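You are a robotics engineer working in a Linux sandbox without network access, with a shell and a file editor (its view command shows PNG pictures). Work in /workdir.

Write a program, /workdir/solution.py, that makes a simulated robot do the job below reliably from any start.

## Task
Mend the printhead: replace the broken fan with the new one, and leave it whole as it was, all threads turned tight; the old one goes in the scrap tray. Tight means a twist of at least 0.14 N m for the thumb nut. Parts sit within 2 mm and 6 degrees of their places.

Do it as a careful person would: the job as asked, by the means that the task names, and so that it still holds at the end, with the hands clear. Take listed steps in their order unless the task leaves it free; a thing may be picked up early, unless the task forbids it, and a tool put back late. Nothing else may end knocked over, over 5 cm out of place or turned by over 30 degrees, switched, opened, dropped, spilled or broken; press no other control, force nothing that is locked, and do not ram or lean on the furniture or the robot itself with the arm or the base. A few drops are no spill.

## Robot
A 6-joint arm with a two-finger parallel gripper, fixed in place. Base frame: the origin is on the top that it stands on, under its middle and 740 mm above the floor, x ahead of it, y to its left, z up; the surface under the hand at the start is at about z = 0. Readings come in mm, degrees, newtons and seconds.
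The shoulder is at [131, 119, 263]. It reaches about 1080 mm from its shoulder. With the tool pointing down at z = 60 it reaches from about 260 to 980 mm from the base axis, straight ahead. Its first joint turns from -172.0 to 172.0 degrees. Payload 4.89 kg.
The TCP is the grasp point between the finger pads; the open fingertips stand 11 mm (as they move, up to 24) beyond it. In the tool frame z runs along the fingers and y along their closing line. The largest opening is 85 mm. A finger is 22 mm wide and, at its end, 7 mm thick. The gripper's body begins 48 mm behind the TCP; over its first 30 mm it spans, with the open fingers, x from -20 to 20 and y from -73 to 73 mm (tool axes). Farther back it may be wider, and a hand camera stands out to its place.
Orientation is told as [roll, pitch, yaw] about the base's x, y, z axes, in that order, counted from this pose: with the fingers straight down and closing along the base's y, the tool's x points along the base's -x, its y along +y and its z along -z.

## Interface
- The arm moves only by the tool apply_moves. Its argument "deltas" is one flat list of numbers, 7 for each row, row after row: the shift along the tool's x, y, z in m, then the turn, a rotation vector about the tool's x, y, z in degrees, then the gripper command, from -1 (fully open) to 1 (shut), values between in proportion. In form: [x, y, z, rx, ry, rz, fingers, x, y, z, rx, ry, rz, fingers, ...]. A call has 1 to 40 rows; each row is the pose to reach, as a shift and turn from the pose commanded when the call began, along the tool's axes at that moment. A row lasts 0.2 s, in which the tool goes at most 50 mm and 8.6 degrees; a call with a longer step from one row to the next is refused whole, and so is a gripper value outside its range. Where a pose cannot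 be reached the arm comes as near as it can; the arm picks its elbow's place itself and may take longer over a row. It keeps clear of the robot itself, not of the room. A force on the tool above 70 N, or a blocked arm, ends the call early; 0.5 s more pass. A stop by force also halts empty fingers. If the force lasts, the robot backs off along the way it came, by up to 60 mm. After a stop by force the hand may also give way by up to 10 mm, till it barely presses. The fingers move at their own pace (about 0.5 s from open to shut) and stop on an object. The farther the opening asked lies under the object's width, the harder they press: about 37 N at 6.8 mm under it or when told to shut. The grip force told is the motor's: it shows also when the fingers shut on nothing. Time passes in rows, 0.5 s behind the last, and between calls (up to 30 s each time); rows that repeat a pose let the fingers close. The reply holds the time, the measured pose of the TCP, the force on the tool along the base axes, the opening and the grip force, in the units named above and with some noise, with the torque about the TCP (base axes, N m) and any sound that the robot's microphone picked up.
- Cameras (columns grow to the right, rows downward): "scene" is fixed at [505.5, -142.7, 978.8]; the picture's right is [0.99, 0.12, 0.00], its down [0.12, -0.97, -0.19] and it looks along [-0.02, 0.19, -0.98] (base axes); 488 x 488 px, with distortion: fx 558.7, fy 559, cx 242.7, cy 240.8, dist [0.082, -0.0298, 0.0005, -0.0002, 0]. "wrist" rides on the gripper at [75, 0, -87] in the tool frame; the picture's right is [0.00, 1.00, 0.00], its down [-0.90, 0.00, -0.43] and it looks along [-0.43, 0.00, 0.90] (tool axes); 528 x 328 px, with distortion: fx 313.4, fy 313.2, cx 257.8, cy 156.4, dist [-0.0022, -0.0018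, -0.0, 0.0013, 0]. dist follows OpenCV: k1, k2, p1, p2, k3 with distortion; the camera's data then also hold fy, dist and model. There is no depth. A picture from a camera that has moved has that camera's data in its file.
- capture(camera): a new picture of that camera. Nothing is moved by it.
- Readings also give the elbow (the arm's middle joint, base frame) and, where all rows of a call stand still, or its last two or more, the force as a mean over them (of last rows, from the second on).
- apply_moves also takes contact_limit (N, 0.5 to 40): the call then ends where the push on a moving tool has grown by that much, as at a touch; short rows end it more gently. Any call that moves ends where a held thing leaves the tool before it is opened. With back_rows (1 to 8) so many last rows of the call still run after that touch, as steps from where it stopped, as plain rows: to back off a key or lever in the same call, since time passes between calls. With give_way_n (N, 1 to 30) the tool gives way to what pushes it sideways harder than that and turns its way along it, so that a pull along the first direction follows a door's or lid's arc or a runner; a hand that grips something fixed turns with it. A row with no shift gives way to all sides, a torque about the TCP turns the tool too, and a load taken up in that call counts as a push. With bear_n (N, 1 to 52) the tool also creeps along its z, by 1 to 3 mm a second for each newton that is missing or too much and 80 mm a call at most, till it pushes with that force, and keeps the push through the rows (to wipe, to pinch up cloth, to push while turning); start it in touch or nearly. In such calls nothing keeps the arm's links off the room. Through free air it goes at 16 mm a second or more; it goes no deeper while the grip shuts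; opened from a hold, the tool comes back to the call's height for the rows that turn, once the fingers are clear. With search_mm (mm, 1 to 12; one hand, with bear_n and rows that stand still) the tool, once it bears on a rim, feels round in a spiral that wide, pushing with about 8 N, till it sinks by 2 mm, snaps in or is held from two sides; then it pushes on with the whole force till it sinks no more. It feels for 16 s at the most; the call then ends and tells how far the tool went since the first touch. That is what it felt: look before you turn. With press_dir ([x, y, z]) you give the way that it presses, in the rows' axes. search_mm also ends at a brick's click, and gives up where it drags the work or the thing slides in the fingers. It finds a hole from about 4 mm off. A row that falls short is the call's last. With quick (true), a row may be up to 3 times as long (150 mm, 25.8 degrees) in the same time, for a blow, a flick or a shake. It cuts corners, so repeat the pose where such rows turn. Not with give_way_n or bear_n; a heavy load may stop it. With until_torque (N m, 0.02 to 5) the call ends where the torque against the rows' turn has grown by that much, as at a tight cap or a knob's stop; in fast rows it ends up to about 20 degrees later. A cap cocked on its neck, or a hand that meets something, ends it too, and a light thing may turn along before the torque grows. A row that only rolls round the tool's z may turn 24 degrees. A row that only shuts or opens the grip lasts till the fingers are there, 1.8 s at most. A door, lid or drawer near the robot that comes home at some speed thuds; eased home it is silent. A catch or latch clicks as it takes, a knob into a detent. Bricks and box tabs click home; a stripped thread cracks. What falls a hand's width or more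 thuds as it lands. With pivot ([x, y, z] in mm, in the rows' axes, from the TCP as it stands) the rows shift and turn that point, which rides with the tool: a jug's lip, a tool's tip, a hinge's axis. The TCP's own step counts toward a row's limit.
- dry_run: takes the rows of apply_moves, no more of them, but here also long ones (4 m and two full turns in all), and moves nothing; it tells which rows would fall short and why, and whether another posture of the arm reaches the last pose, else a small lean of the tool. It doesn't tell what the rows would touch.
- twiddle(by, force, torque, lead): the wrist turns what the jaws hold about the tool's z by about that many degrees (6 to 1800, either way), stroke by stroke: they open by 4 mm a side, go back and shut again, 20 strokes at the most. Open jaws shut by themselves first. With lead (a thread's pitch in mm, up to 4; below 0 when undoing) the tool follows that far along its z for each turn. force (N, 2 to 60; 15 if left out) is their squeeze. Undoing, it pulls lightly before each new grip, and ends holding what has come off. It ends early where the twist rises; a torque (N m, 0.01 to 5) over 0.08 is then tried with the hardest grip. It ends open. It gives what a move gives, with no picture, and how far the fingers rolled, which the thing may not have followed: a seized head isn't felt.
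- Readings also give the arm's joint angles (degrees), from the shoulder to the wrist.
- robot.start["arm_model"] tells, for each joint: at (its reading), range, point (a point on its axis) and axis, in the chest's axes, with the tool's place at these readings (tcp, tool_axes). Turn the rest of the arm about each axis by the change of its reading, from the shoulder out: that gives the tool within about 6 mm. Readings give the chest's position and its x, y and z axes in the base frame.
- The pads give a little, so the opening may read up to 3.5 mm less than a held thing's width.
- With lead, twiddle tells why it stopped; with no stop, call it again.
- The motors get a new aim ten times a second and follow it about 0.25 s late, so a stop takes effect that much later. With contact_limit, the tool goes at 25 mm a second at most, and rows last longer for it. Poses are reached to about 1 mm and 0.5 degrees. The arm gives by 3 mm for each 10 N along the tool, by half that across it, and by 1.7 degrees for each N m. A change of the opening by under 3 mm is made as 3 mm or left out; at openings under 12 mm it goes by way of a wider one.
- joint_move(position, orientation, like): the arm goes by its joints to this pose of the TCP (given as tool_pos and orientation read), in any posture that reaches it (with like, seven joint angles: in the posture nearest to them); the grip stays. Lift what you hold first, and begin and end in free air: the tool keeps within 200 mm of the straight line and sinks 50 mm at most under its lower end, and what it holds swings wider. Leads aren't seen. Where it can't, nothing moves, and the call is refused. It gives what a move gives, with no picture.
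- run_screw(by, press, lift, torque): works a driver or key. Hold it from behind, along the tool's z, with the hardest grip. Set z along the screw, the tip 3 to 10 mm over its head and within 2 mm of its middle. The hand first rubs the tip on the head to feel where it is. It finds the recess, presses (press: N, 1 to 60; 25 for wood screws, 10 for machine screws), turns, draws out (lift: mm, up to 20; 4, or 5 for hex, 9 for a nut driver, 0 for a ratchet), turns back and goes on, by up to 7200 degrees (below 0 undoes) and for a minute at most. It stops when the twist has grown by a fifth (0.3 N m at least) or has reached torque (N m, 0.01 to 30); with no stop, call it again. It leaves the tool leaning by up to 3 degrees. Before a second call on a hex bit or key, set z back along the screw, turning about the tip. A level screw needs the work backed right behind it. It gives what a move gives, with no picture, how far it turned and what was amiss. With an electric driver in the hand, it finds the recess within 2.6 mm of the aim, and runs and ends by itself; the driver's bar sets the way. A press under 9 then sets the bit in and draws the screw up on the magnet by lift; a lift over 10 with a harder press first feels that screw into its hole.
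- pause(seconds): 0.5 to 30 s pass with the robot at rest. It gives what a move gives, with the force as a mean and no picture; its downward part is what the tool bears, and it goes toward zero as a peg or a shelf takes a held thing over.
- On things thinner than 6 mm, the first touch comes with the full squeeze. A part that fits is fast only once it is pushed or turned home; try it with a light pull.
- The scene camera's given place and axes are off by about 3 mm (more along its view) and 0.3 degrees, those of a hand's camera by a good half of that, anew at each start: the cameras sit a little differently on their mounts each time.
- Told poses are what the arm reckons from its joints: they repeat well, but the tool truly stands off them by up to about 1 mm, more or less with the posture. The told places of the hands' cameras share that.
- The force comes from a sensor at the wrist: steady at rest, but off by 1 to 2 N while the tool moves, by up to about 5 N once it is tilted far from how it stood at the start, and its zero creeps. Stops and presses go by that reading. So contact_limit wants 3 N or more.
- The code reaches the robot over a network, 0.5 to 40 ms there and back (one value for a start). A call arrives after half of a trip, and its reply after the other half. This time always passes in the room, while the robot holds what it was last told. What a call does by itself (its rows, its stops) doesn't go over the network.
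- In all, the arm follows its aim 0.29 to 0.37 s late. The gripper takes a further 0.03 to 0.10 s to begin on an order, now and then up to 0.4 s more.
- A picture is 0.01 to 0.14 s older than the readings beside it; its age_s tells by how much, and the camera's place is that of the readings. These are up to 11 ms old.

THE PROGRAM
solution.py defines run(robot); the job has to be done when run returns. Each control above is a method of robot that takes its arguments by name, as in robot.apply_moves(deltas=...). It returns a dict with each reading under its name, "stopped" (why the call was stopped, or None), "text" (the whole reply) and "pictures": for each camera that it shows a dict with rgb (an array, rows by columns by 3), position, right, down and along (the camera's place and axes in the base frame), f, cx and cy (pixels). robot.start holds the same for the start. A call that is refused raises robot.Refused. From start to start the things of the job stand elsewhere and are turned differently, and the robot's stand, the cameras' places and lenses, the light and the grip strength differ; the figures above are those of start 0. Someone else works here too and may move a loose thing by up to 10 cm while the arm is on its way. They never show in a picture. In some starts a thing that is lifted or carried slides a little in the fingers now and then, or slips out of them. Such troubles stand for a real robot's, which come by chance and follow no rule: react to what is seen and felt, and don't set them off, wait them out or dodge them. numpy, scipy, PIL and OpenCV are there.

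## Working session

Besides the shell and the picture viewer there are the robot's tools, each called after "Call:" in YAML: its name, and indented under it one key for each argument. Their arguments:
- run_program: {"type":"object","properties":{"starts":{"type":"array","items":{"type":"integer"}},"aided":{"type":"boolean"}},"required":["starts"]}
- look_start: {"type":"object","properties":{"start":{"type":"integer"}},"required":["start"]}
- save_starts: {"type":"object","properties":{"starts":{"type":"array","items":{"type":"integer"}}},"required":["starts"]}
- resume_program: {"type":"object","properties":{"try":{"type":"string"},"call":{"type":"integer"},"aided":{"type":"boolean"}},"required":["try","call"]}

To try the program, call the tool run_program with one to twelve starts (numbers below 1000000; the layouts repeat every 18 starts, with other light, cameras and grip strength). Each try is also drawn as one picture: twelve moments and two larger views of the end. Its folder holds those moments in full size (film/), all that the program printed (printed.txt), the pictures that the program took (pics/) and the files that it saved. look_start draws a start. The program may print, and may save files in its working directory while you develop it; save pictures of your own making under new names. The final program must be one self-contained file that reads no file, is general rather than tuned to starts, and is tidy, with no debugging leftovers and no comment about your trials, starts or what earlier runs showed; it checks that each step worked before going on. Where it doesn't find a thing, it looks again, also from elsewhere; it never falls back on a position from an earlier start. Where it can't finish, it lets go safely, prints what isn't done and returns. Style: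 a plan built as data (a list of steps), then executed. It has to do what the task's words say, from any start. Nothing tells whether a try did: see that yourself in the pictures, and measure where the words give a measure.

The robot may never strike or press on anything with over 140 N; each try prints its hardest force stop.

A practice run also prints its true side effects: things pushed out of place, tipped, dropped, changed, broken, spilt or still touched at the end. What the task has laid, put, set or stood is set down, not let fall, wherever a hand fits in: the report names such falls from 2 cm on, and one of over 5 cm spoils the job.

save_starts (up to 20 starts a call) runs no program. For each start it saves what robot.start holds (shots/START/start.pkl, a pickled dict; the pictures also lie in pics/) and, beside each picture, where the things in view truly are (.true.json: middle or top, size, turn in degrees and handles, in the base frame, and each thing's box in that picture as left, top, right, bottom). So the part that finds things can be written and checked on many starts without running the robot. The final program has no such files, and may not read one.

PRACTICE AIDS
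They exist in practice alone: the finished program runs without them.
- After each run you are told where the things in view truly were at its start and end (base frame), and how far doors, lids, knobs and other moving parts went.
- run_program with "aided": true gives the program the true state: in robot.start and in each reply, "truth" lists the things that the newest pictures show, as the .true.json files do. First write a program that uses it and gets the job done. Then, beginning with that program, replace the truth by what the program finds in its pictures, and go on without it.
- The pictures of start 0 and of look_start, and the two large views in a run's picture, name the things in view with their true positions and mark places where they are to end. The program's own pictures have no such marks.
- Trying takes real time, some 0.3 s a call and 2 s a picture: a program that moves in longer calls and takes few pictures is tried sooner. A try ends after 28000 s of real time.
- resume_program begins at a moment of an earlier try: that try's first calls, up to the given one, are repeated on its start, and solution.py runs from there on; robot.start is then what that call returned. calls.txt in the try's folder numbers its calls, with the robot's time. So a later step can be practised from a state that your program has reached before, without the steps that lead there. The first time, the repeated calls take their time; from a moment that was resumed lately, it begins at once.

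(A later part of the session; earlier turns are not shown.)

```bash
cd /workdir; ls; wc -l dev/*.py; for s in 68 81 82 83 84; do echo "=== $s"; tac runs/034_start$s/trace.txt | awk '{print} /TOSSED/{exit}' | tac | grep -E "#|==" | head -40; done
```

```text
dev
pics
runs
shots
solution.py
start0
    26 dev/a.py
   184 dev/arm.py
     9 dev/b.py
    31 dev/base0.py
    45 dev/base1.py
   250 dev/bench.py
    15 dev/build.py
     9 dev/c.py
     9 dev/crop.py
    35 dev/e1.py
    50 dev/e2.py
     5 dev/ed.py
    27 dev/exp.py
   296 dev/find.py
   180 dev/geo.py
   101 dev/grasp.py
   727 dev/job.py
    18 dev/mont.py
    10 dev/p1.py
    16 dev/rect.py
    34 dev/rp.py
   139 dev/shapes.py
    15 dev/slides.py
    33 dev/t1.py
    24 dev/t2.py
    26 dev/t3.py
    79 dev/wrap.py
  2393 total
=== 68
   # identify nut 2 [619.45 346.31  15.9 ] yaw -125.6 tilt 39.9 merit 0.13 TRUE [([560.0, 79.0, 8.0], 26.0, 0), ([787.0, 321.0, 11.0], 33.0, 90)]
   # identify nut 2 [786.19 319.7   10.8 ] yaw 121.1 tilt 91.9 merit 0.65 TRUE [([560.0, 79.0, 8.0], 26.0, 0), ([787.0, 321.0, 11.0], 33.0, 90)]
   # grasp nut 2 [ -4.78 -17.86 -11.75 118.88  91.22 -43.27] 22 18.05 79.82 TRUE [([560.0, 79.0, 8.0], 26.0, 0), ([787.0, 321.0, 11.0], 33.0, 90)]
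   # confirm nut 2 [786.47 320.5    7.98] yaw 31.5 tilt 90.6 merit 0.68 TRUE [([560.0, 79.0, 8.0], 26.0, 0), ([787.0, 321.0, 11.0], 33.0, 90)]
== stress 1 nut 2: the fingers did not get hold of the nut 2
   # identify nut 2 [786.53 319.84  10.79] yaw 123.0 tilt 91.8 merit 0.62 TRUE [([560.0, 79.0, 8.0], 26.0, 0), ([787.0, 321.0, 11.0], 33.0, 90)]
   # grasp nut 2 [-15.1  -15.1    3.81  39.04 -94.24  32.76] 22 16.38 82.33 TRUE [([560.0, 79.0, 8.0], 26.0, 0), ([787.0, 321.0, 11.0], 33.0, 90)]
   # confirm nut 2 [786.26 319.44  10.63] yaw 32.1 tilt 89.7 merit 0.73 TRUE [([560.0, 79.0, 8.0], 26.0, 0), ([787.0, 321.0, 11.0], 33.0, 90)]
== stress 1 nut 2: the fingers did not get hold of the nut 2
   # identify nut 2 [785.82 319.75  10.77] yaw 121.0 tilt 91.1 merit 0.67 TRUE [([560.0, 79.0, 8.0], 26.0, 0), ([787.0, 321.0, 11.0], 33.0, 90)]
   # grasp nut 2 [ -9.24 -16.01 -11.75 132.41  76.45 -48.19] 22 18.05 69.41 TRUE [([560.0, 79.0, 8.0], 26.0, 0), ([787.0, 321.0, 11.0], 33.0, 90)]
   # confirm nut 2 [786.36 319.49  10.58] yaw 33.9 tilt 89.4 merit 0.63 TRUE [([560.0, 79.0, 8.0], 26.0, 0), ([787.0, 321.0, 11.0], 33.0, 90)]
== stress 1 nut 2: the fingers did not get hold of the nut 2
   # identify nut 2 [786.18 319.8   10.7 ] yaw 121.0 tilt 90.9 merit 0.62 TRUE [([560.0, 79.0, 8.0], 26.0, 0), ([787.0, 321.0, 11.0], 33.0, 90)]
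   # grasp nut 2 [ -9.24 -16.01 -11.75 132.41  76.45 -48.19] 22 18.05 76.53 TRUE [([560.0, 79.0, 8.0], 26.0, 0), ([787.0, 321.0, 11.0], 33.0, 90)]
   # push nut 2 [755.11 328.18  25.7    0.     0.    45.  ] [797.54 285.75  25.7    0.     0.    45.  ] 80.79 TRUE [([560.0, 79.0, 8.0], 26.0, 0), ([787.0, 321.0, 11.0], 33.0, 90)]
   # confirm nut 2 [786.49 319.5   10.66] yaw 31.8 tilt 89.1 merit 0.59 TRUE [([560.0, 79.0, 8.0], 26.0, 0), ([787.0, 321.0, 11.0], 33.0, 90)]
== stress 1 nut 2: the fingers did not get hold of the nut 2
   # identify nut 2 [786.44 319.57  10.86] yaw 122.3 tilt 92.5 merit 0.60 TRUE [([560.0, 79.0, 8.0], 26.0, 0), ([787.0, 321.0, 11.0], 33.0, 90)]
   # grasp nut 2 [-15.1  -15.1    3.81  39.04 -94.24  32.76] 22 16.38 84.25 TRUE [([560.0, 79.0, 8.0], 26.0, 0), ([787.0, 321.0, 11.0], 33.0, 90)]
   # confirm nut 2 [786.31 319.69  10.6 ] yaw 36.3 tilt 89.5 merit 0.65 TRUE [([560.0, 79.0, 8.0], 26.0, 0), ([787.0, 321.0, 11.0], 33.0, 90)]
== stress 1 nut 2: the fingers did not get hold of the nut 2
   # identify nut 2 [786.23 319.78  10.78] yaw 122.1 tilt 91.7 merit 0.65 TRUE [([560.0, 79.0, 8.0], 26.0, 0), ([787.0, 321.0, 11.0], 33.0, 90)]
   # grasp nut 2 [-10.4  -18.01  -2.5   46.72 -80.93  46.72] 22 15.64 87.87 TRUE [([560.0, 79.0, 8.0], 26.0, 0), ([787.0, 321.0, 11.0], 33.0, 90)]
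   # confirm nut 2 [786.52 319.79  10.63] yaw 33.9 tilt 89.8 merit 0.66 TRUE [([560.0, 79.0, 8.0], 26.0, 0), ([787.0, 321.0, 11.0], 33.0, 90)]
== stress 1 nut 2: the fingers did not get hold of the nut 2
   # identify nut 2 [786.21 319.84  10.84] yaw 123.0 tilt 92.5 merit 0.73 TRUE [([560.0, 79.0, 8.0], 26.0, 0), ([787.0, 321.0, 11.0], 33.0, 90)]
   # grasp nut 2 [-14.62 -14.62  -8.33 136.93  56.72 -63.85] 22 18.02 85.90 TRUE [([560.0, 79.0, 8.0], 26.0, 0), ([787.0, 321.0, 11.0], 33.0, 90)]
   # confirm nut 2 [786.04 319.7   10.61] yaw 33.9 tilt 88.5 merit 0.68 TRUE [([560.0, 79.0, 8.0], 26.0, 0), ([787.0, 321.0, 11.0], 33.0, 90)]
== stress 1 nut 2: the fingers did not get hold of the nut 2
   # identify nut 2 [786.25 319.76  10.67] yaw 49.2 tilt 91.5 merit 0.71 TRUE [([560.0, 79.0, 8.0], 26.0, 0), ([787.0, 321.0, 11.0], 33.0, 90)]
   # grasp nut 2 [-14.62 -14.62  -8.33 136.93  56.72 -63.85] 22 18.02 87.98 TRUE [([560.0, 79.0, 8.0], 26.0, 0), ([787.0, 321.0, 11.0], 33.0, 90)]
   # push nut 2 [758.58 324.74  33.62   0.     0.    45.  ] [801.   282.32  33.62   0.     0.    45.  ] 78.00 TRUE [([560.0, 79.0, 8.0], 26.0, 0), ([787.0, 321.0, 11.0], 33.0, 90)]
   # confirm nut 2 [786.17 319.5   10.62] yaw 38.7 tilt 88.5 merit 0.65 TRUE [([560.0, 79.0, 8.0], 26.0, 0), ([787.0, 321.0, 11.0], 33.0, 90)]
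== stress 1 nut 2: the fingers did not get hold of the nut 2
   # identify nut 2 [786.31 320.05  10.68] yaw 123.0 tilt 91.3 merit 0.72 TRUE [([560.0, 79.0, 8.0], 26.0, 0), ([787.0, 321.0, 11.0], 33.0, 90)]
   # grasp nut 2 [-15.1  -15.1    3.81  39.04 -94.24  32.76] 22 16.38 91.72 TRUE [([560.0, 79.0, 8.0], 26.0, 0), ([787.0, 321.0, 11.0], 33.0, 90)]
   # confirm nut 2 [786.5  319.29  10.64] yaw 32.0 tilt 89.6 merit 0.78 TRUE [([560.0, 79.0, 8.0], 26.0, 0), ([787.0, 321.0, 11.0], 33.0, 90)]
== stress 1 nut 2: the fingers did not get hold of the nut 2
   # identify nut 2 [786.43 319.71  10.81] yaw 115.8 tilt 92.2 merit 0.71 TRUE [([560.0, 79.0, 8.0], 26.0, 0), ([787.0, 321.0, 11.0], 33.0, 90)]
=== 81
   # identify nut 1 [ 384.92 -473.41    7.12] yaw 154.1 tilt 179.6 merit 0.84 TRUE [([386.0, -472.0, 8.0], 74.0, 180), ([327.0, -255.0, 8.0], -43.0, 0)]
   # grasp nut 1 [  0.    -0.   -18.3  178.46 -23.49   0.  ] 22 21.43 21.44 TRUE [([386.0, -472.0, 8.0], 74.0, 180), ([327.0, -255.0, 8.0], -43.0, 0)]
   # confirm nut 1 [ 385.05 -473.42    7.37] yaw 126.3 tilt 179.8 merit 0.66 TRUE [([386.0, -472.0, 8.0], 74.0, 180), ([327.0, -255.0, 8.0], -43.0, 0)]
   # held nut 1 [ 384.28 -473.75    7.3 ] yaw -30.4 tilt 179.8 merit 0.61 [  -0.33   -1.02  -18.2  -178.4    23.5    -0.26] TRUE [([385.0, -473.0, 8.0], 74.0, 180), ([327.0, -255.0, 8.0], -43.0, 0)]
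   # spot [ 387.71 -474.75   25.45] 0.03
   # held nut 1 [ 387.07 -474.75   17.6 ] yaw -54.2 tilt 179.8 merit 0.50 [  -0.34   -1.03  -18.   -178.42   23.52   -0.34] TRUE [([388.0, -474.0, 17.0], 74.0, 180), ([327.0, -255.0, 8.0], -43.0, 0)]
   # confirm nut 1 [ 386.98 -474.86    7.59] yaw 123.6 tilt 178.3 merit 0.65 TRUE [([388.0, -474.0, 8.0], 74.0, 180), ([327.0, -255.0, 8.0], -43.0, 0)]
   # grasp nut 1 [  0.   -0.  -18.3 180.   -0.    0. ] 22 21.43 21.46 TRUE [([388.0, -474.0, 8.0], 74.0, 180), ([327.0, -255.0, 8.0], -43.0, 0)]
   # confirm nut 1 [ 387.03 -474.79    7.47] yaw 116.2 tilt 179.0 merit 0.59 TRUE [([388.0, -474.0, 8.0], 74.0, 180), ([327.0, -255.0, 8.0], -43.0, 0)]
== stress 1 nut 1: the nut 1 is not where it was
   # identify nut 1 [ 387.   -474.91    7.27] yaw -112.9 tilt 179.8 merit 0.79 TRUE [([388.0, -474.0, 8.0], 74.0, 180), ([327.0, -255.0, 8.0], -43.0, 0)]
   # grasp nut 1 [  0.   -0.  -18.3 180.   -0.    0. ] 22 21.43 21.43 TRUE [([388.0, -474.0, 8.0], 74.0, 180), ([327.0, -255.0, 8.0], -43.0, 0)]
   # confirm nut 1 [ 387.23 -474.79    7.31] yaw 86.4 tilt 179.7 merit 0.59 TRUE [([388.0, -474.0, 8.0], 74.0, 180), ([327.0, -255.0, 8.0], -43.0, 0)]
   # held nut 1 [ 386.47 -475.46    7.03] yaw -21.1 tilt 179.8 merit 0.50 [ -0.05  -0.86 -18.16 179.93   0.     0.18] TRUE [([387.0, -474.0, 8.0], 74.0, 180), ([327.0, -255.0, 8.0], -43.0, 0)]
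   # spot [ 387.41 -474.63   25.41] 0.01
   # held nut 1 [ 386.04 -475.15   17.83] yaw 73.5 tilt 179.5 merit 0.45 [  -0.14   -0.77  -17.88 -179.99   -0.     -0.26] TRUE [([386.0, -474.0, 18.0], 74.0, 179), ([327.0, -255.0, 8.0], -43.0, 0)]
   # confirm nut 1 [ 385.58 -474.5     7.54] yaw 13.0 tilt 178.6 merit 0.64 TRUE [([386.0, -474.0, 8.0], 74.0, 180), ([327.0, -255.0, 8.0], -43.0, 0)]
   # grasp nut 1 [   0.      0.    -18.3  -178.46  -23.49   -0.  ] 22 21.43 21.45 TRUE [([386.0, -474.0, 8.0], 74.0, 180), ([327.0, -255.0, 8.0], -43.0, 0)]
   # confirm nut 1 [ 385.65 -474.61    7.5 ] yaw -131.8 tilt 178.7 merit 0.65 TRUE [([386.0, -474.0, 8.0], 74.0, 180), ([327.0, -255.0, 8.0], -43.0, 0)]
   # held nut 1 [ 385.51 -475.38    6.83] yaw -126.4 tilt 179.3 merit 0.54 [  0.92  -0.65 -18.17 178.3   23.47  -0.06] TRUE [([386.0, -474.0, 8.0], 74.0, 179), ([327.0, -255.0, 8.0], -43.0, 0)]
   # spot [ 386.74 -473.85   25.42] 0.02
   # held nut 1 [ 386.15 -475.52   17.57] yaw 119.2 tilt 179.7 merit 0.51 [  0.7   -0.79 -18.13 178.21  23.44  -0.1 ] TRUE [([387.0, -474.0, 18.0], 74.0, 179), ([327.0, -255.0, 8.0], -43.0, 0)]
   # confirm nut 1 [ 386.6  -474.34    7.52] yaw 111.7 tilt 178.9 merit 0.68 TRUE []
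   # grasp nut 1 [   0.      0.    -18.3  -173.87  -46.59   -0.  ] 22 21.43 21.45 TRUE []
   # confirm nut 1 [ 386.46 -474.33    7.46] yaw -71.9 tilt 179.3 merit 0.65 TRUE []
   # held nut 1 [ 385.99 -474.84    7.34] yaw -102.1 tilt 179.3 merit 0.52 [  0.37  -0.64 -18.15 173.83  46.58   0.12] TRUE [([386.0, -474.0, 8.0], 73.0, 180), ([327.0, -255.0, 8.0], -43.0, 0)]
   # spot [ 387.15 -474.45   25.4 ] 0.01
   # held nut 1 [ 386.45 -474.96   17.33] yaw -155.9 tilt 179.8 merit 0.49 [   0.28   -0.88  -17.87 -173.83  -46.58   -0.32] TRUE [([387.0, -474.0, 18.0], 73.0, 180), ([327.0, -255.0, 8.0], -43.0, 0)]
   # confirm nut 1 [ 386.62 -475.02    7.52] yaw 62.1 tilt 178.6 merit 0.62 TRUE [([387.0, -474.0, 8.0], 73.0, 180), ([327.0, -255.0, 8.0], -43.0, 0)]
   # grasp nut 1 [   0.      0.    -18.3  -173.87  -46.59   -0.  ] 22 21.43 21.45 TRUE [([387.0, -474.0, 8.0], 73.0, 180), ([327.0, -255.0, 8.0], -43.0, 0)]
   # confirm nut 1 [ 386.86 -475.04    7.42] yaw 44.6 tilt 179.5 merit 0.64 TRUE [([387.0, -474.0, 8.0], 73.0, 180), ([327.0, -255.0, 8.0], -43.0, 0)]
   # held nut 1 [ 386.04 -475.4     7.43] yaw 101.2 tilt 179.6 merit 0.52 [  -0.1    -0.86  -18.18 -173.81  -46.57   -0.21] TRUE [([387.0, -474.0, 8.0], 73.0, 180), ([327.0, -255.0, 8.0], -43.0, 0)]
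   # spot [ 387.53 -474.93   25.42] 0.02
   # held nut 1 [ 386.64 -474.41   17.41] yaw 112.3 tilt 179.7 merit 0.57 [  -0.33   -0.81  -18.49 -173.83  -46.58   -0.54] TRUE [([387.0, -473.0, 18.0], 73.0, 179), ([327.0, -255.0, 8.0], -43.0, 0)]
   # confirm nut 1 [ 386.8  -474.61    7.36] yaw -53.5 tilt 179.6 merit 0.61 TRUE [([388.0, -474.0, 8.0], 73.0, 180), ([327.0, -255.0, 8.0], -43.0, 0)]
== stress 1 nut 1: the nut 1 is not where it was
   # identify nut 1 [ 386.88 -474.53    7.02] yaw 146.5 tilt 179.4 merit 0.77 TRUE [([388.0, -474.0, 8.0], 73.0, 180), ([327.0, -255.0, 8.0], -43.0, 0)]
   # grasp nut 1 [   0.      0.    -18.3  -178.46  -23.49   -0.  ] 22 21.43 21.44 TRUE [([388.0, -474.0, 8.0], 73.0, 180), ([327.0, -255.0, 8.0], -43.0, 0)]
   # confirm nut 1 [ 386.99 -474.55    7.4 ] yaw 46.4 tilt 179.4 merit 0.66 TRUE [([388.0, -474.0, 8.0], 73.0, 180), ([327.0, -255.0, 8.0], -43.0, 0)]
   # held nut 1 [ 385.98 -475.09    7.4 ] yaw 29.5 tilt 179.4 merit 0.59 [ -0.17  -1.08 -18.19 178.37  23.48   0.21] TRUE [([387.0, -474.0, 8.0], 73.0, 180), ([327.0, -255.0, 8.0], -43.0, 0)]
=== 82
   # identify nut 2 [146.43 464.13  13.31] yaw -158.9 tilt 42.3 merit 0.82 TRUE [([269.0, 670.0, 8.0], -1.0, 0), ([146.0, 463.0, 13.0], -169.0, 43)]
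   # grasp nut 2 [  0.    0.   21.3   0.    0.  -60. ] 22 1.00 29.18 TRUE [([269.0, 670.0, 8.0], -1.0, 0), ([146.0, 463.0, 13.0], -169.0, 43)]
   # push nut 2 [121.64 464.12  38.18   0.     0.    90.  ] [181.64 464.12  38.18   0.     0.    90.  ] 61.53 TRUE [([269.0, 670.0, 8.0], -1.0, 0), ([146.0, 463.0, 13.0], -169.0, 43)]
   # confirm nut 2 [146.59 464.18   8.79] yaw -108.6 tilt 40.1 merit 0.61 TRUE [([269.0, 670.0, 8.0], -1.0, 0), ([146.0, 463.0, 13.0], -169.0, 43)]
== stress 0 nut 2: the fingers did not get hold of the nut 2
   # identify nut 2 [148.51 463.7   13.5 ] yaw -69.5 tilt 42.5 merit 0.80 TRUE [([269.0, 670.0, 8.0], -1.0, 0), ([148.0, 463.0, 13.0], -169.0, 43)]
   # identify tray [187.55 431.24  14.88] yaw -90.1 tilt 0.1 merit 0.85 TRUE [([187.0, 430.0, 15.0], -90.0, 0)]
   # grasp nut 2 [  0.    0.   23.3  -0.   -0.  -90. ] 22 1.43 29.66 TRUE [([269.0, 670.0, 8.0], -1.0, 0), ([148.0, 463.0, 13.0], -169.0, 43)]
   # confirm nut 2 [146.83 464.01  14.45] yaw -114.4 tilt 42.0 merit 0.65 TRUE [([269.0, 670.0, 8.0], -1.0, 0), ([148.0, 463.0, 13.0], -169.0, 43)]
== stress 0 nut 2: the fingers did not get hold of the nut 2
   # identify nut 2 [151.95 464.15  13.61] yaw -158.6 tilt 42.5 merit 0.81 TRUE [([269.0, 670.0, 8.0], -1.0, 0), ([151.0, 463.0, 13.0], -169.0, 43)]
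   # identify tray [190.71 430.93  14.67] yaw -90.7 tilt 0.1 merit 0.84 TRUE [([190.0, 430.0, 15.0], -91.0, 0)]
   # grasp nut 2 [  0.    0.   21.3   0.    0.  -60. ] 22 1.00 33.13 TRUE [([269.0, 670.0, 8.0], -1.0, 0), ([151.0, 463.0, 13.0], -169.0, 43)]
   # push nut 2 [173.18 481.06  38.46   0.     0.    75.  ] [157.65 423.11  38.46   0.     0.    75.  ] 51.26 TRUE [([269.0, 670.0, 8.0], -1.0, 0), ([151.0, 463.0, 13.0], -169.0, 43)]
   # confirm nut 2 [150.89 463.72  12.56] yaw -115.9 tilt 40.3 merit 0.53 TRUE [([269.0, 670.0, 8.0], -1.0, 0), ([151.0, 463.0, 13.0], -169.0, 43)]
== stress 0 nut 2: the nut 2 is not where it was
   # identify nut 2 [152.   464.11  13.67] yaw -159.9 tilt 41.9 merit 0.82 TRUE [([269.0, 670.0, 8.0], -1.0, 0), ([151.0, 463.0, 13.0], -169.0, 43)]
   # identify tray [190.79 430.99  14.74] yaw -90.6 tilt 0.2 merit 0.82 TRUE [([190.0, 430.0, 15.0], -91.0, 0)]
   # grasp nut 2 [  0.    0.   21.3   0.    0.  -60. ] 22 1.00 33.01 TRUE [([269.0, 670.0, 8.0], -1.0, 0), ([151.0, 463.0, 13.0], -169.0, 43)]
   # confirm nut 2 [150.22 464.13  15.11] yaw -114.9 tilt 40.7 merit 0.53 TRUE [([269.0, 670.0, 8.0], -1.0, 0), ([151.0, 463.0, 13.0], -169.0, 43)]
== stress 0 nut 2: the fingers did not get hold of the nut 2
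   # identify nut 2 [154.44 464.07  13.74] yaw 156.4 tilt 42.5 merit 0.82 TRUE [([269.0, 670.0, 8.0], -1.0, 0), ([153.0, 463.0, 13.0], -170.0, 43)]
   # identify tray [193.02 430.63  14.77] yaw -91.0 tilt 0.0 merit 0.82 TRUE [([192.0, 430.0, 15.0], -91.0, 0)]
   # grasp nut 2 [  0.    0.   23.3  -0.   -0.  -90. ] 22 1.43 33.58 TRUE [([269.0, 670.0, 8.0], -1.0, 0), ([153.0, 463.0, 13.0], -170.0, 43)]
   # push nut 2 [175.68 481.02  38.57   0.     0.    75.  ] [160.15 423.06  38.57   0.     0.    75.  ] 50.58 TRUE [([269.0, 670.0, 8.0], -1.0, 0), ([153.0, 463.0, 13.0], -170.0, 43)]
   # confirm nut 2 [152.8  463.73  15.05] yaw -113.9 tilt 42.1 merit 0.61 TRUE [([269.0, 670.0, 8.0], -1.0, 0), ([153.0, 463.0, 13.0], -170.0, 43)]
== stress 0 nut 2: the fingers did not get hold of the nut 2
   # identify nut 2 [156.33 464.51  13.7 ] yaw 179.7 tilt 42.5 merit 0.89 TRUE [([269.0, 670.0, 8.0], -1.0, 0), ([156.0, 464.0, 13.0], -170.0, 43)]
   # identify tray [194.98 431.07  14.48] yaw -91.2 tilt 0.1 merit 0.85 TRUE [([194.0, 430.0, 15.0], -91.0, 0)]
   # grasp nut 2 [ -3.21   5.57  20.17 -10.47 -18.13 -59.37] 22 8.48 35.38 TRUE [([269.0, 670.0, 8.0], -1.0, 0), ([156.0, 464.0, 13.0], -170.0, 43)]
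   # confirm nut 2 [155.79 464.19  13.77] yaw -125.6 tilt 42.8 merit 0.48 TRUE [([269.0, 670.0, 8.0], -1.0, 0), ([156.0, 464.0, 13.0], -170.0, 43)]
== stress 0 nut 2: the fingers did not get hold of the nut 2
   # identify nut 2 [156.59 464.44  13.79] yaw -159.8 tilt 42.0 merit 0.87 TRUE [([269.0, 670.0, 8.0], -1.0, 0), ([156.0, 464.0, 13.0], -170.0, 43)]
   # identify tray [194.9  431.12  14.7 ] yaw -91.3 tilt 0.1 merit 0.80 TRUE [([195.0, 430.0, 15.0], -91.0, 0)]
   # grasp nut 2 [   0.     0.    23.3   -0.    -0.  -150. ] 22 1.43 35.82 TRUE [([269.0, 670.0, 8.0], -1.0, 0), ([156.0, 464.0, 13.0], -170.0, 43)]
   # push nut 2 [178.02 482.07  38.66   0.     0.   -15.  ] [162.49 424.11  38.66   0.     0.   -15.  ] 49.82 TRUE [([269.0, 670.0, 8.0], -1.0, 0), ([156.0, 464.0, 13.0], -170.0, 43)]
   # confirm nut 2 [158.31 466.26  11.26] yaw -121.5 tilt 45.3 merit 0.56 TRUE [([269.0, 670.0, 8.0], -1.0, 0), ([156.0, 464.0, 13.0], -170.0, 43)]
== stress 0 nut 2: the fingers did not get hold of the nut 2
   # identify nut 2 [165.92 463.83  13.91] yaw 155.7 tilt 42.7 merit 0.80 TRUE [([269.0, 670.0, 8.0], -1.0, 0), ([165.0, 463.0, 13.0], -172.0, 43)]
   # identify tray [204.7  428.15  14.76] yaw 85.9 tilt 0.2 merit 0.82 TRUE [([204.0, 427.0, 15.0], -94.0, 0)]
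=== 83
   # identify nut 2 [ 596.18 -121.26    7.32] yaw 22.1 tilt 179.8 merit 0.88 TRUE [([518.0, -203.0, 8.0], -19.0, 0), ([595.0, -122.0, 8.0], 146.0, 180)]
   # grasp nut 2 [ -6.    -6.   -20.8  157.19  65.11 -27.72] 22 23.33 27.96 TRUE [([518.0, -203.0, 8.0], -19.0, 0), ([595.0, -122.0, 8.0], 146.0, 180)]
   # confirm nut 2 [ 595.75 -121.04    7.76] yaw 161.4 tilt 178.6 merit 0.76 TRUE [([518.0, -203.0, 8.0], -19.0, 0), ([595.0, -122.0, 8.0], 146.0, 180)]
   # held nut 2 [ 595.39 -121.72    8.31] yaw -163.9 tilt 178.4 merit 0.74 [   0.16    0.21  -22.16 -157.24  -65.1    27.29] TRUE [([518.0, -203.0, 8.0], -19.0, 0), ([596.0, -122.0, 8.0], 147.0, 180)]
   # spot [ 536.93 -160.32   28.25] 1.17
== stress 1 nut 2: the part slipped out of the fingers
   # identify nut 2 [ 576.56 -108.02    7.26] yaw -153.6 tilt 179.7 merit 0.86 TRUE [([518.0, -203.0, 8.0], -19.0, 0), ([576.0, -109.0, 8.0], 148.0, 180)]
   # grasp nut 2 [ -4.62  -7.99 -21.05 151.13  87.25 -13.22] 22 23.52 24.43 TRUE [([518.0, -203.0, 8.0], -19.0, 0), ([576.0, -109.0, 8.0], 148.0, 180)]
   # confirm nut 2 [ 576.27 -107.95    7.67] yaw 132.9 tilt 178.8 merit 0.79 TRUE [([518.0, -203.0, 8.0], -19.0, 0), ([576.0, -109.0, 8.0], 148.0, 180)]
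   # held nut 2 [ 576.15 -107.92    7.89] yaw 114.0 tilt 179.1 merit 0.79 [   5.37    0.1   -22.21 -151.12  -87.23   13.18] TRUE [([518.0, -203.0, 8.0], -19.0, 0), ([576.0, -108.0, 8.0], 148.0, 180)]
   # spot [400.49 -77.3   28.39] 3.36
   # held nut 2 [408.55 -82.04  17.07] yaw -128.4 tilt 179.6 merit 0.69 [   5.12    0.62  -22.68 -151.03  -87.16   13.08] TRUE [([518.0, -203.0, 8.0], -19.0, 0), ([408.0, -83.0, 17.0], 59.0, 179)]
   # confirm nut 2 [408.22 -81.97   7.55] yaw 102.9 tilt 179.1 merit 0.77 TRUE [([518.0, -203.0, 8.0], -19.0, 0), ([408.0, -83.0, 8.0], 58.0, 180)]
   # grasp nut 2 [   0.      0.    -18.3  -155.88  -90.     -0.  ] 22 21.43 21.44 TRUE [([518.0, -203.0, 8.0], -19.0, 0), ([408.0, -83.0, 8.0], 58.0, 180)]
   # confirm nut 2 [407.99 -81.77   7.69] yaw 96.5 tilt 178.8 merit 0.77 TRUE [([518.0, -203.0, 8.0], -19.0, 0), ([408.0, -83.0, 8.0], 58.0, 180)]
   # held nut 2 [408.28 -81.26   8.08] yaw 82.0 tilt 178.5 merit 0.70 [  0.35   0.82 -18.24 155.72  89.91   0.04] TRUE [([518.0, -203.0, 8.0], -19.0, 0), ([408.0, -82.0, 8.0], 59.0, 180)]
   # spot [407.03 -83.18  25.68] 0.02
   # held nut 2 [407.11 -83.05  17.59] yaw -131.8 tilt 179.4 merit 0.66 [  0.41   1.07 -18.1  155.55  89.81  -0.07] TRUE [([518.0, -203.0, 8.0], -19.0, 0), ([407.0, -84.0, 17.0], 59.0, 178)]
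   # confirm nut 2 [408.24 -83.07   7.79] yaw 120.8 tilt 178.3 merit 0.78 TRUE [([518.0, -203.0, 8.0], -19.0, 0), ([408.0, -84.0, 8.0], 59.0, 180)]
   # grasp nut 2 [   0.      0.    -18.3  -166.3   -68.88   -0.  ] 22 21.43 21.46 TRUE [([518.0, -203.0, 8.0], -19.0, 0), ([408.0, -84.0, 8.0], 59.0, 180)]
   # confirm nut 2 [408.32 -83.18   7.74] yaw 124.7 tilt 178.5 merit 0.80 TRUE [([518.0, -203.0, 8.0], -19.0, 0), ([408.0, -84.0, 8.0], 59.0, 180)]
   # held nut 2 [408.59 -82.94   7.46] yaw 134.6 tilt 178.4 merit 0.65 [  0.33   0.49 -18.16 166.19  68.84   0.09] TRUE [([518.0, -203.0, 8.0], -19.0, 0), ([408.0, -83.0, 8.0], 59.0, 180)]
   # spot [407.32 -83.02  25.6 ] 0.01
   # held nut 2 [407.88 -82.41  17.17] yaw -30.9 tilt 179.7 merit 0.68 [  0.09   0.84 -18.13 166.    68.77   0.15] TRUE [([518.0, -203.0, 8.0], -19.0, 0), ([407.0, -83.0, 17.0], 59.0, 178)]
   # confirm nut 2 [407.63 -82.22   7.71] yaw 119.4 tilt 178.6 merit 0.77 TRUE [([518.0, -203.0, 8.0], -19.0, 0), ([407.0, -83.0, 8.0], 59.0, 180)]
   # grasp nut 2 [   0.      0.    -18.3  -166.3   -68.88   -0.  ] 22 21.43 21.45 TRUE [([518.0, -203.0, 8.0], -19.0, 0), ([407.0, -83.0, 8.0], 59.0, 180)]
   # confirm nut 2 [407.63 -82.32   7.73] yaw 102.5 tilt 178.8 merit 0.80 TRUE [([518.0, -203.0, 8.0], -19.0, 0), ([407.0, -83.0, 8.0], 59.0, 180)]
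   # held nut 2 [407.85 -82.06   7.75] yaw 86.5 tilt 178.7 merit 0.73 [  0.29   0.68 -18.16 166.16  68.82   0.06] TRUE [([518.0, -203.0, 8.0], -19.0, 0), ([407.0, -83.0, 8.0], 59.0, 180)]
   # spot [407.19 -83.15  25.61] 0.01
   # held nut 2 [408.24 -82.21  17.61] yaw 174.6 tilt 179.9 merit 0.71 [  0.16   1.23 -18.1  165.99  68.75   0.11] TRUE [([518.0, -203.0, 8.0], -19.0, 0), ([408.0, -83.0, 17.0], 59.0, 179)]
   # confirm nut 2 [407.9  -83.21   7.66] yaw 118.5 tilt 178.9 merit 0.79 TRUE [([518.0, -203.0, 8.0], -19.0, 0), ([408.0, -84.0, 8.0], 59.0, 180)]
   # grasp nut 2 [   0.      0.    -18.3  -166.3   -68.88   -0.  ] 22 21.43 21.45 TRUE [([518.0, -203.0, 8.0], -19.0, 0), ([408.0, -84.0, 8.0], 59.0, 180)]
   # confirm nut 2 [408.09 -83.24   7.71] yaw 129.7 tilt 178.8 merit 0.81 TRUE [([518.0, -203.0, 8.0], -19.0, 0), ([408.0, -84.0, 8.0], 59.0, 180)]
   # held nut 2 [408.53 -82.26   7.96] yaw 135.5 tilt 178.9 merit 0.67 [  0.02   0.76 -18.15 166.26  68.87   0.17] TRUE [([518.0, -203.0, 8.0], -19.0, 0), ([408.0, -83.0, 8.0], 60.0, 179)]
   # spot [407.43 -83.37  25.6 ] 0.01
   # held nut 2 [407.83 -82.69  18.19] yaw -168.9 tilt 179.9 merit 0.66 [ -0.14   0.82 -18.01 166.22  68.86   0.27] TRUE [([518.0, -203.0, 8.0], -19.0, 0), ([407.0, -84.0, 18.0], 60.0, 179)]
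   # confirm nut 2 [408.11 -82.86   7.75] yaw 129.2 tilt 178.6 merit 0.78 TRUE []
   # grasp nut 2 [   0.      0.    -18.3  -166.3   -68.88   -0.  ] 22 21.43 21.45 TRUE []
   # confirm nut 2 [408.13 -82.87   7.7 ] yaw 107.6 tilt 178.9 merit 0.80 TRUE []
   # held nut 2 [408.48 -82.37   7.91] yaw 127.9 tilt 178.8 merit 0.68 [ -0.05   0.84 -18.2  166.17  68.83   0.03] TRUE [([518.0, -203.0, 8.0], -19.0, 0), ([408.0, -83.0, 8.0], 60.0, 180)]
=== 84
   # identify duct [291.77 811.12  15.02] yaw 86.1 tilt 167.3 merit 0.89 TRUE [([289.0, 804.0, 13.0], -104.0, 167)]
   # grasp duct [  -2.76    0.    -15.68   -0.   -170.     -0.  ] 54 21.74 22.16 TRUE [([289.0, 804.0, 13.0], -104.0, 167)]
   # confirm duct [292.11 811.49  14.82] yaw 84.4 tilt 167.6 merit 0.90 TRUE [([289.0, 804.0, 13.0], -104.0, 167)]
   # held duct [292.47 810.92  15.34] yaw 75.3 tilt 167.3 merit 0.92 [  0.07  -0.27 -15.77   0.86 169.34  -1.6 ] TRUE [([289.0, 803.0, 13.0], -104.0, 167)]
   # spot [ 31.61 691.4   22.81] 6.47
   # held duct [ 31.04 688.86  17.09] yaw -13.8 tilt 179.3 merit 0.88 [  0.09  -0.27 -16.46   0.96 169.    -2.11] TRUE [([28.0, 680.0, 17.0], -103.0, 179)]
   # confirm duct [ 31.14 688.62   7.46] yaw 134.4 tilt 179.6 merit 0.89 TRUE [([28.0, 680.0, 7.0], -103.0, 180)]
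   # grasp duct [ 15.38   0.   -18.32   0.   140.     0.  ] 54 16.55 17.21 TRUE [([28.0, 680.0, 7.0], -103.0, 180)]
   # confirm duct [ 30.98 687.66   7.07] yaw 179.9 tilt 179.8 merit 0.92 TRUE [([28.0, 680.0, 7.0], -103.0, 180)]
   # held duct [ 31.61 688.89   6.54] yaw 171.8 tilt 179.8 merit 0.83 [   1.06   -0.18  -25.95    0.1  -140.07   -0.04] TRUE [([29.0, 680.0, 7.0], -103.0, 180)]
   # spot [ 55.27 667.01  44.77] 2.22
   # held duct [ 60.68 648.96  35.78] yaw 106.6 tilt 89.7 merit 0.86 [   2.57    0.43  -26.99    0.04 -140.02   -0.1 ] TRUE [([60.0, 650.0, 45.0], 155.0, 90)]
   # confirm duct [ 60.76 649.03  27.23] yaw 106.5 tilt 89.8 merit 0.93 TRUE [([60.0, 649.0, 37.0], 107.0, 90)]
== stress 3 duct: the arm does not reach there
== stress 3 duct: the arm does not reach there
== stress 3 duct: the arm does not reach there
== stress 3 duct: the arm does not reach there
== stress 3 duct: the arm does not reach there
== stress 3 duct: the arm does not reach there
== stress 3 duct: the arm does not reach there
== stress 3 duct: the arm does not reach there
== stress 3 duct: the arm does not reach there
== stress 3 duct: the arm does not reach there
== stress 3 duct: the arm does not reach there
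== stress 3 duct: the arm does not reach there
== stress 3 duct: the arm does not reach there
== stress 3 duct: the arm does not reach there
== stress 3 duct: the arm does not reach there
== stress 3 duct: the arm does not reach there
== stress 3 duct: the arm does not reach there
== stress 3 duct: the arm does not reach there
== stress 3 duct: the arm does not reach there
== stress 3 duct: the arm does not reach there
```

```bash
cd /workdir; cat dev/grasp.py; diff /tmp/dev_v3/grasp.py dev/grasp.py | head -150
```

```text
from bench import *
#--
# ---------------------------------------------------------------- grasps

# hand: its pose in the part's frame; square: whether it comes straight down on the part's top;
# cost: for a small patch under the pads and for the regrasps that are needed after it; opening: on the way in.
Grasp = namedtuple("Grasp", "hand width square cost opening", defaults=[None])
REGRASP_COST = 7.0
PLAY, LEAST_PLAY = 14.0, 6.0
STROKE = 50.0


def rests(name):
    """The directions of a part's frame that may point down as it is laid, with the regrasps then left."""
    shape = kind(name).shape
    sides = [(-1, 0, 0)] if shape is DUCT else ring(1, count=72 if shape is NUT else 4)
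    return [(np.array(down, float), left) for down, left in
            [((0, 0, -1), 0), ((0, 0, 1), 0 if shape is GUARD else 2)] + [(side, 1) for side in sides]]


def ways_to_lay(name, in_hand, width):
    """Hand poses over the origin that stand the held part on the level, each with its cost, the best first."""
    points, ways = hand_points(width), []
    for down, left in rests(name):
        x, y, z = -in_hand[:3, :3] @ down
        if abs(y) < 0.1 and z > 0.5:
            hand = pose(roll=math.degrees(math.asin(y))) @ pose(pitch=-math.degrees(math.atan2(x, z)))
            part = hand @ in_hand
            hand = pose((-part[0, 3], -part[1, 3], -kind(name).shape.foot(part))) @ hand
            poke = max(0.0, 0.3 - apply(hand, points)[:, 2].min())
            if upright_enough(hand) and poke < 6:
                ways.append((REGRASP_COST * left + 0.8 * poke + tilt_of(hand) / 60 + 20 * abs(y), hand))
    return sorted(ways, key=lambda way: way[0])


def side_grips(own):
    """Grasps on a part's sides at all slants; the less of the pads bears, the more they cost."""
    is_nut, reach = own.shape is NUT, finger_reach(own.width)
    side = grid([0], [0], span(5, 0.5)) if is_nut else grid(span(25, 1), [0], span(own.height / 2, 0.5))
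    deepest = 5.5 if is_nut else own.height / 2 - 2.4
    turns = range(0, own.period, 180 if own.shape is DUCT else 90)
    bites = deepest - np.arange(0, 12, 2)
    for turn, pitch, bite, aside in grid(turns, range(-180, 180, 10), bites, span(5 * is_nut, 5)):
        hand = pose(pitch=pitch) @ pose((aside, 0, reach - bite))
        x, _, z = apply(inv(hand), side).T
        overlap = 3 * is_nut * abs(hand[2, 0])
        bearing = ((np.abs(x) <= 11 - 1.5 * is_nut) & (z >= overlap - reach)).mean() / (1 if is_nut else 0.44)
        if bearing > 0.3:
            yield Grasp(own.middle @ pose(yaw=turn) @ hand, own.width, pitch == aside == 0 and bite > deepest - 3,
                        3 * max(0, 1 - bearing) + abs(aside) / 10)


def face_grips(own):
    """Grasps on a plate's faces."""
    for spin, turn in grid(range(0, own.period, 10), (90, 270)):
        hand = pose(yaw=spin, pitch=90) @ pose((0, 0, finger_reach(own.height) + 10), turn)
        yield Grasp(hand, own.height, False, REGRASP_COST)


@functools.cache
def grasps(name):
    """All grasps of a part, each with the cost of what is then left to do."""
    own, found = kind(name), []
    for grasp in itertools.chain(side_grips(own), () if own.shape is NUT else face_grips(own)):
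        ways = ways_to_lay(name, inv(grasp.hand), grasp.width)
        cost = grasp.cost + (0 if grasp.square else REGRASP_COST + (ways[0][0] if ways else 4 * REGRASP_COST))
        hands = [pose(yaw=turn) @ grasp.hand for turn in range(0, 360, own.period)]
        found += [grasp._replace(hand=hand, cost=cost + (play < PLAY), opening=grasp.width + play)
                  for hand in hands for play in (PLAY, LEAST_PLAY)]
    return found


def grasps_at(name, m, level):
    """The grasps of a part at this pose over a bench at this level, their hand poses and their costs."""
    every = grasps(name)
    hands = m @ np.array([grasp.hand for grasp in every])
    options, hands = list(itertools.compress(every, upright_enough(hands))), hands[upright_enough(hands)]
    costs = np.array([grasp.cost + tilt_of(hand) / 60 for grasp, hand in zip(options, hands)])
    for width in {grasp.width for grasp in options}:
        some = np.array([grasp.width == width for grasp in options])
        costs[some] += 10 * np.maximum(0, level + 0.9 - apply(hands[some], hand_points(width))[..., 2].min(1))
    return options, hands, costs


def pushes(points, terrain, level):
    """Level strokes of the shut fingers against a part with these points: their starts, ends and costs."""
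    middle, found = points.mean(0), []
    for heading in range(0, 360, 15):
        frame = pose((*middle[:2], points[:, 2].min()), heading)
        x, y, z = apply(inv(frame), points).T
        pushed = points + np.multiply.outer(np.linspace(0, STROKE, 11), frame[:3, 0])[:, None]
        sunk = terrain.at(pushed) > pushed[..., 2] + 3
        blocked = 60 * np.logical_or.accumulate(sunk & ~sunk[0]).mean()
        hemmed = 3 * np.mean(terrain.at(pushed[-1], 24) > level + 1)
        for aside, tip, turn in grid(span(16, 8), (2, 10, 20, 30, 45), range(0, 360, 90)):
            met = (np.abs(y - aside) < 7) & (z > tip + 4)
            if met.any():
                start, end = (frame @ pose((x[met].min() + ahead, aside, tip + finger_reach(0)), turn)
                              for ahead in (-19, STROKE - 9))
                found.append((start, end, blocked + hemmed + tip / 40 + abs(aside) / 16))
    return map(np.array, zip(*found))
6,7c6,7
< # cost: for a small patch under the pads and for the regrasps that are needed after it.
< Grasp = namedtuple("Grasp", "hand width square cost")
---
> # cost: for a small patch under the pads and for the regrasps that are needed after it; opening: on the way in.
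> Grasp = namedtuple("Grasp", "hand width square cost opening", defaults=[None])
9c9,10
< PLAY = 14.0
---
> PLAY, LEAST_PLAY = 14.0, 6.0
> STROKE = 50.0
45c46,47
<         bearing = ((np.abs(x) <= 11 - 1.5 * is_nut) & (z >= -reach)).mean() / (1 if is_nut else 0.44)
---
>         overlap = 3 * is_nut * abs(hand[2, 0])
>         bearing = ((np.abs(x) <= 11 - 1.5 * is_nut) & (z >= overlap - reach)).mean() / (1 if is_nut else 0.44)
65c67,69
<         found += [grasp._replace(hand=pose(yaw=turn) @ grasp.hand, cost=cost) for turn in range(0, 360, own.period)]
---
>         hands = [pose(yaw=turn) @ grasp.hand for turn in range(0, 360, own.period)]
>         found += [grasp._replace(hand=hand, cost=cost + (play < PLAY), opening=grasp.width + play)
>                   for hand in hands for play in (PLAY, LEAST_PLAY)]
78a83,101
> 
> 
> def pushes(points, terrain, level):
>     """Level strokes of the shut fingers against a part with these points: their starts, ends and costs."""
>     middle, found = points.mean(0), []
>     for heading in range(0, 360, 15):
>         frame = pose((*middle[:2], points[:, 2].min()), heading)
>         x, y, z = apply(inv(frame), points).T
>         pushed = points + np.multiply.outer(np.linspace(0, STROKE, 11), frame[:3, 0])[:, None]
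>         sunk = terrain.at(pushed) > pushed[..., 2] + 3
>         blocked = 60 * np.logical_or.accumulate(sunk & ~sunk[0]).mean()
>         hemmed = 3 * np.mean(terrain.at(pushed[-1], 24) > level + 1)
>         for aside, tip, turn in grid(span(16, 8), (2, 10, 20, 30, 45), range(0, 360, 90)):
>             met = (np.abs(y - aside) < 7) & (z > tip + 4)
>             if met.any():
>                 start, end = (frame @ pose((x[met].min() + ahead, aside, tip + finger_reach(0)), turn)
>                               for ahead in (-19, STROKE - 9))
>                 found.append((start, end, blocked + hemmed + tip / 40 + abs(aside) / 16))
>     return map(np.array, zip(*found))
```

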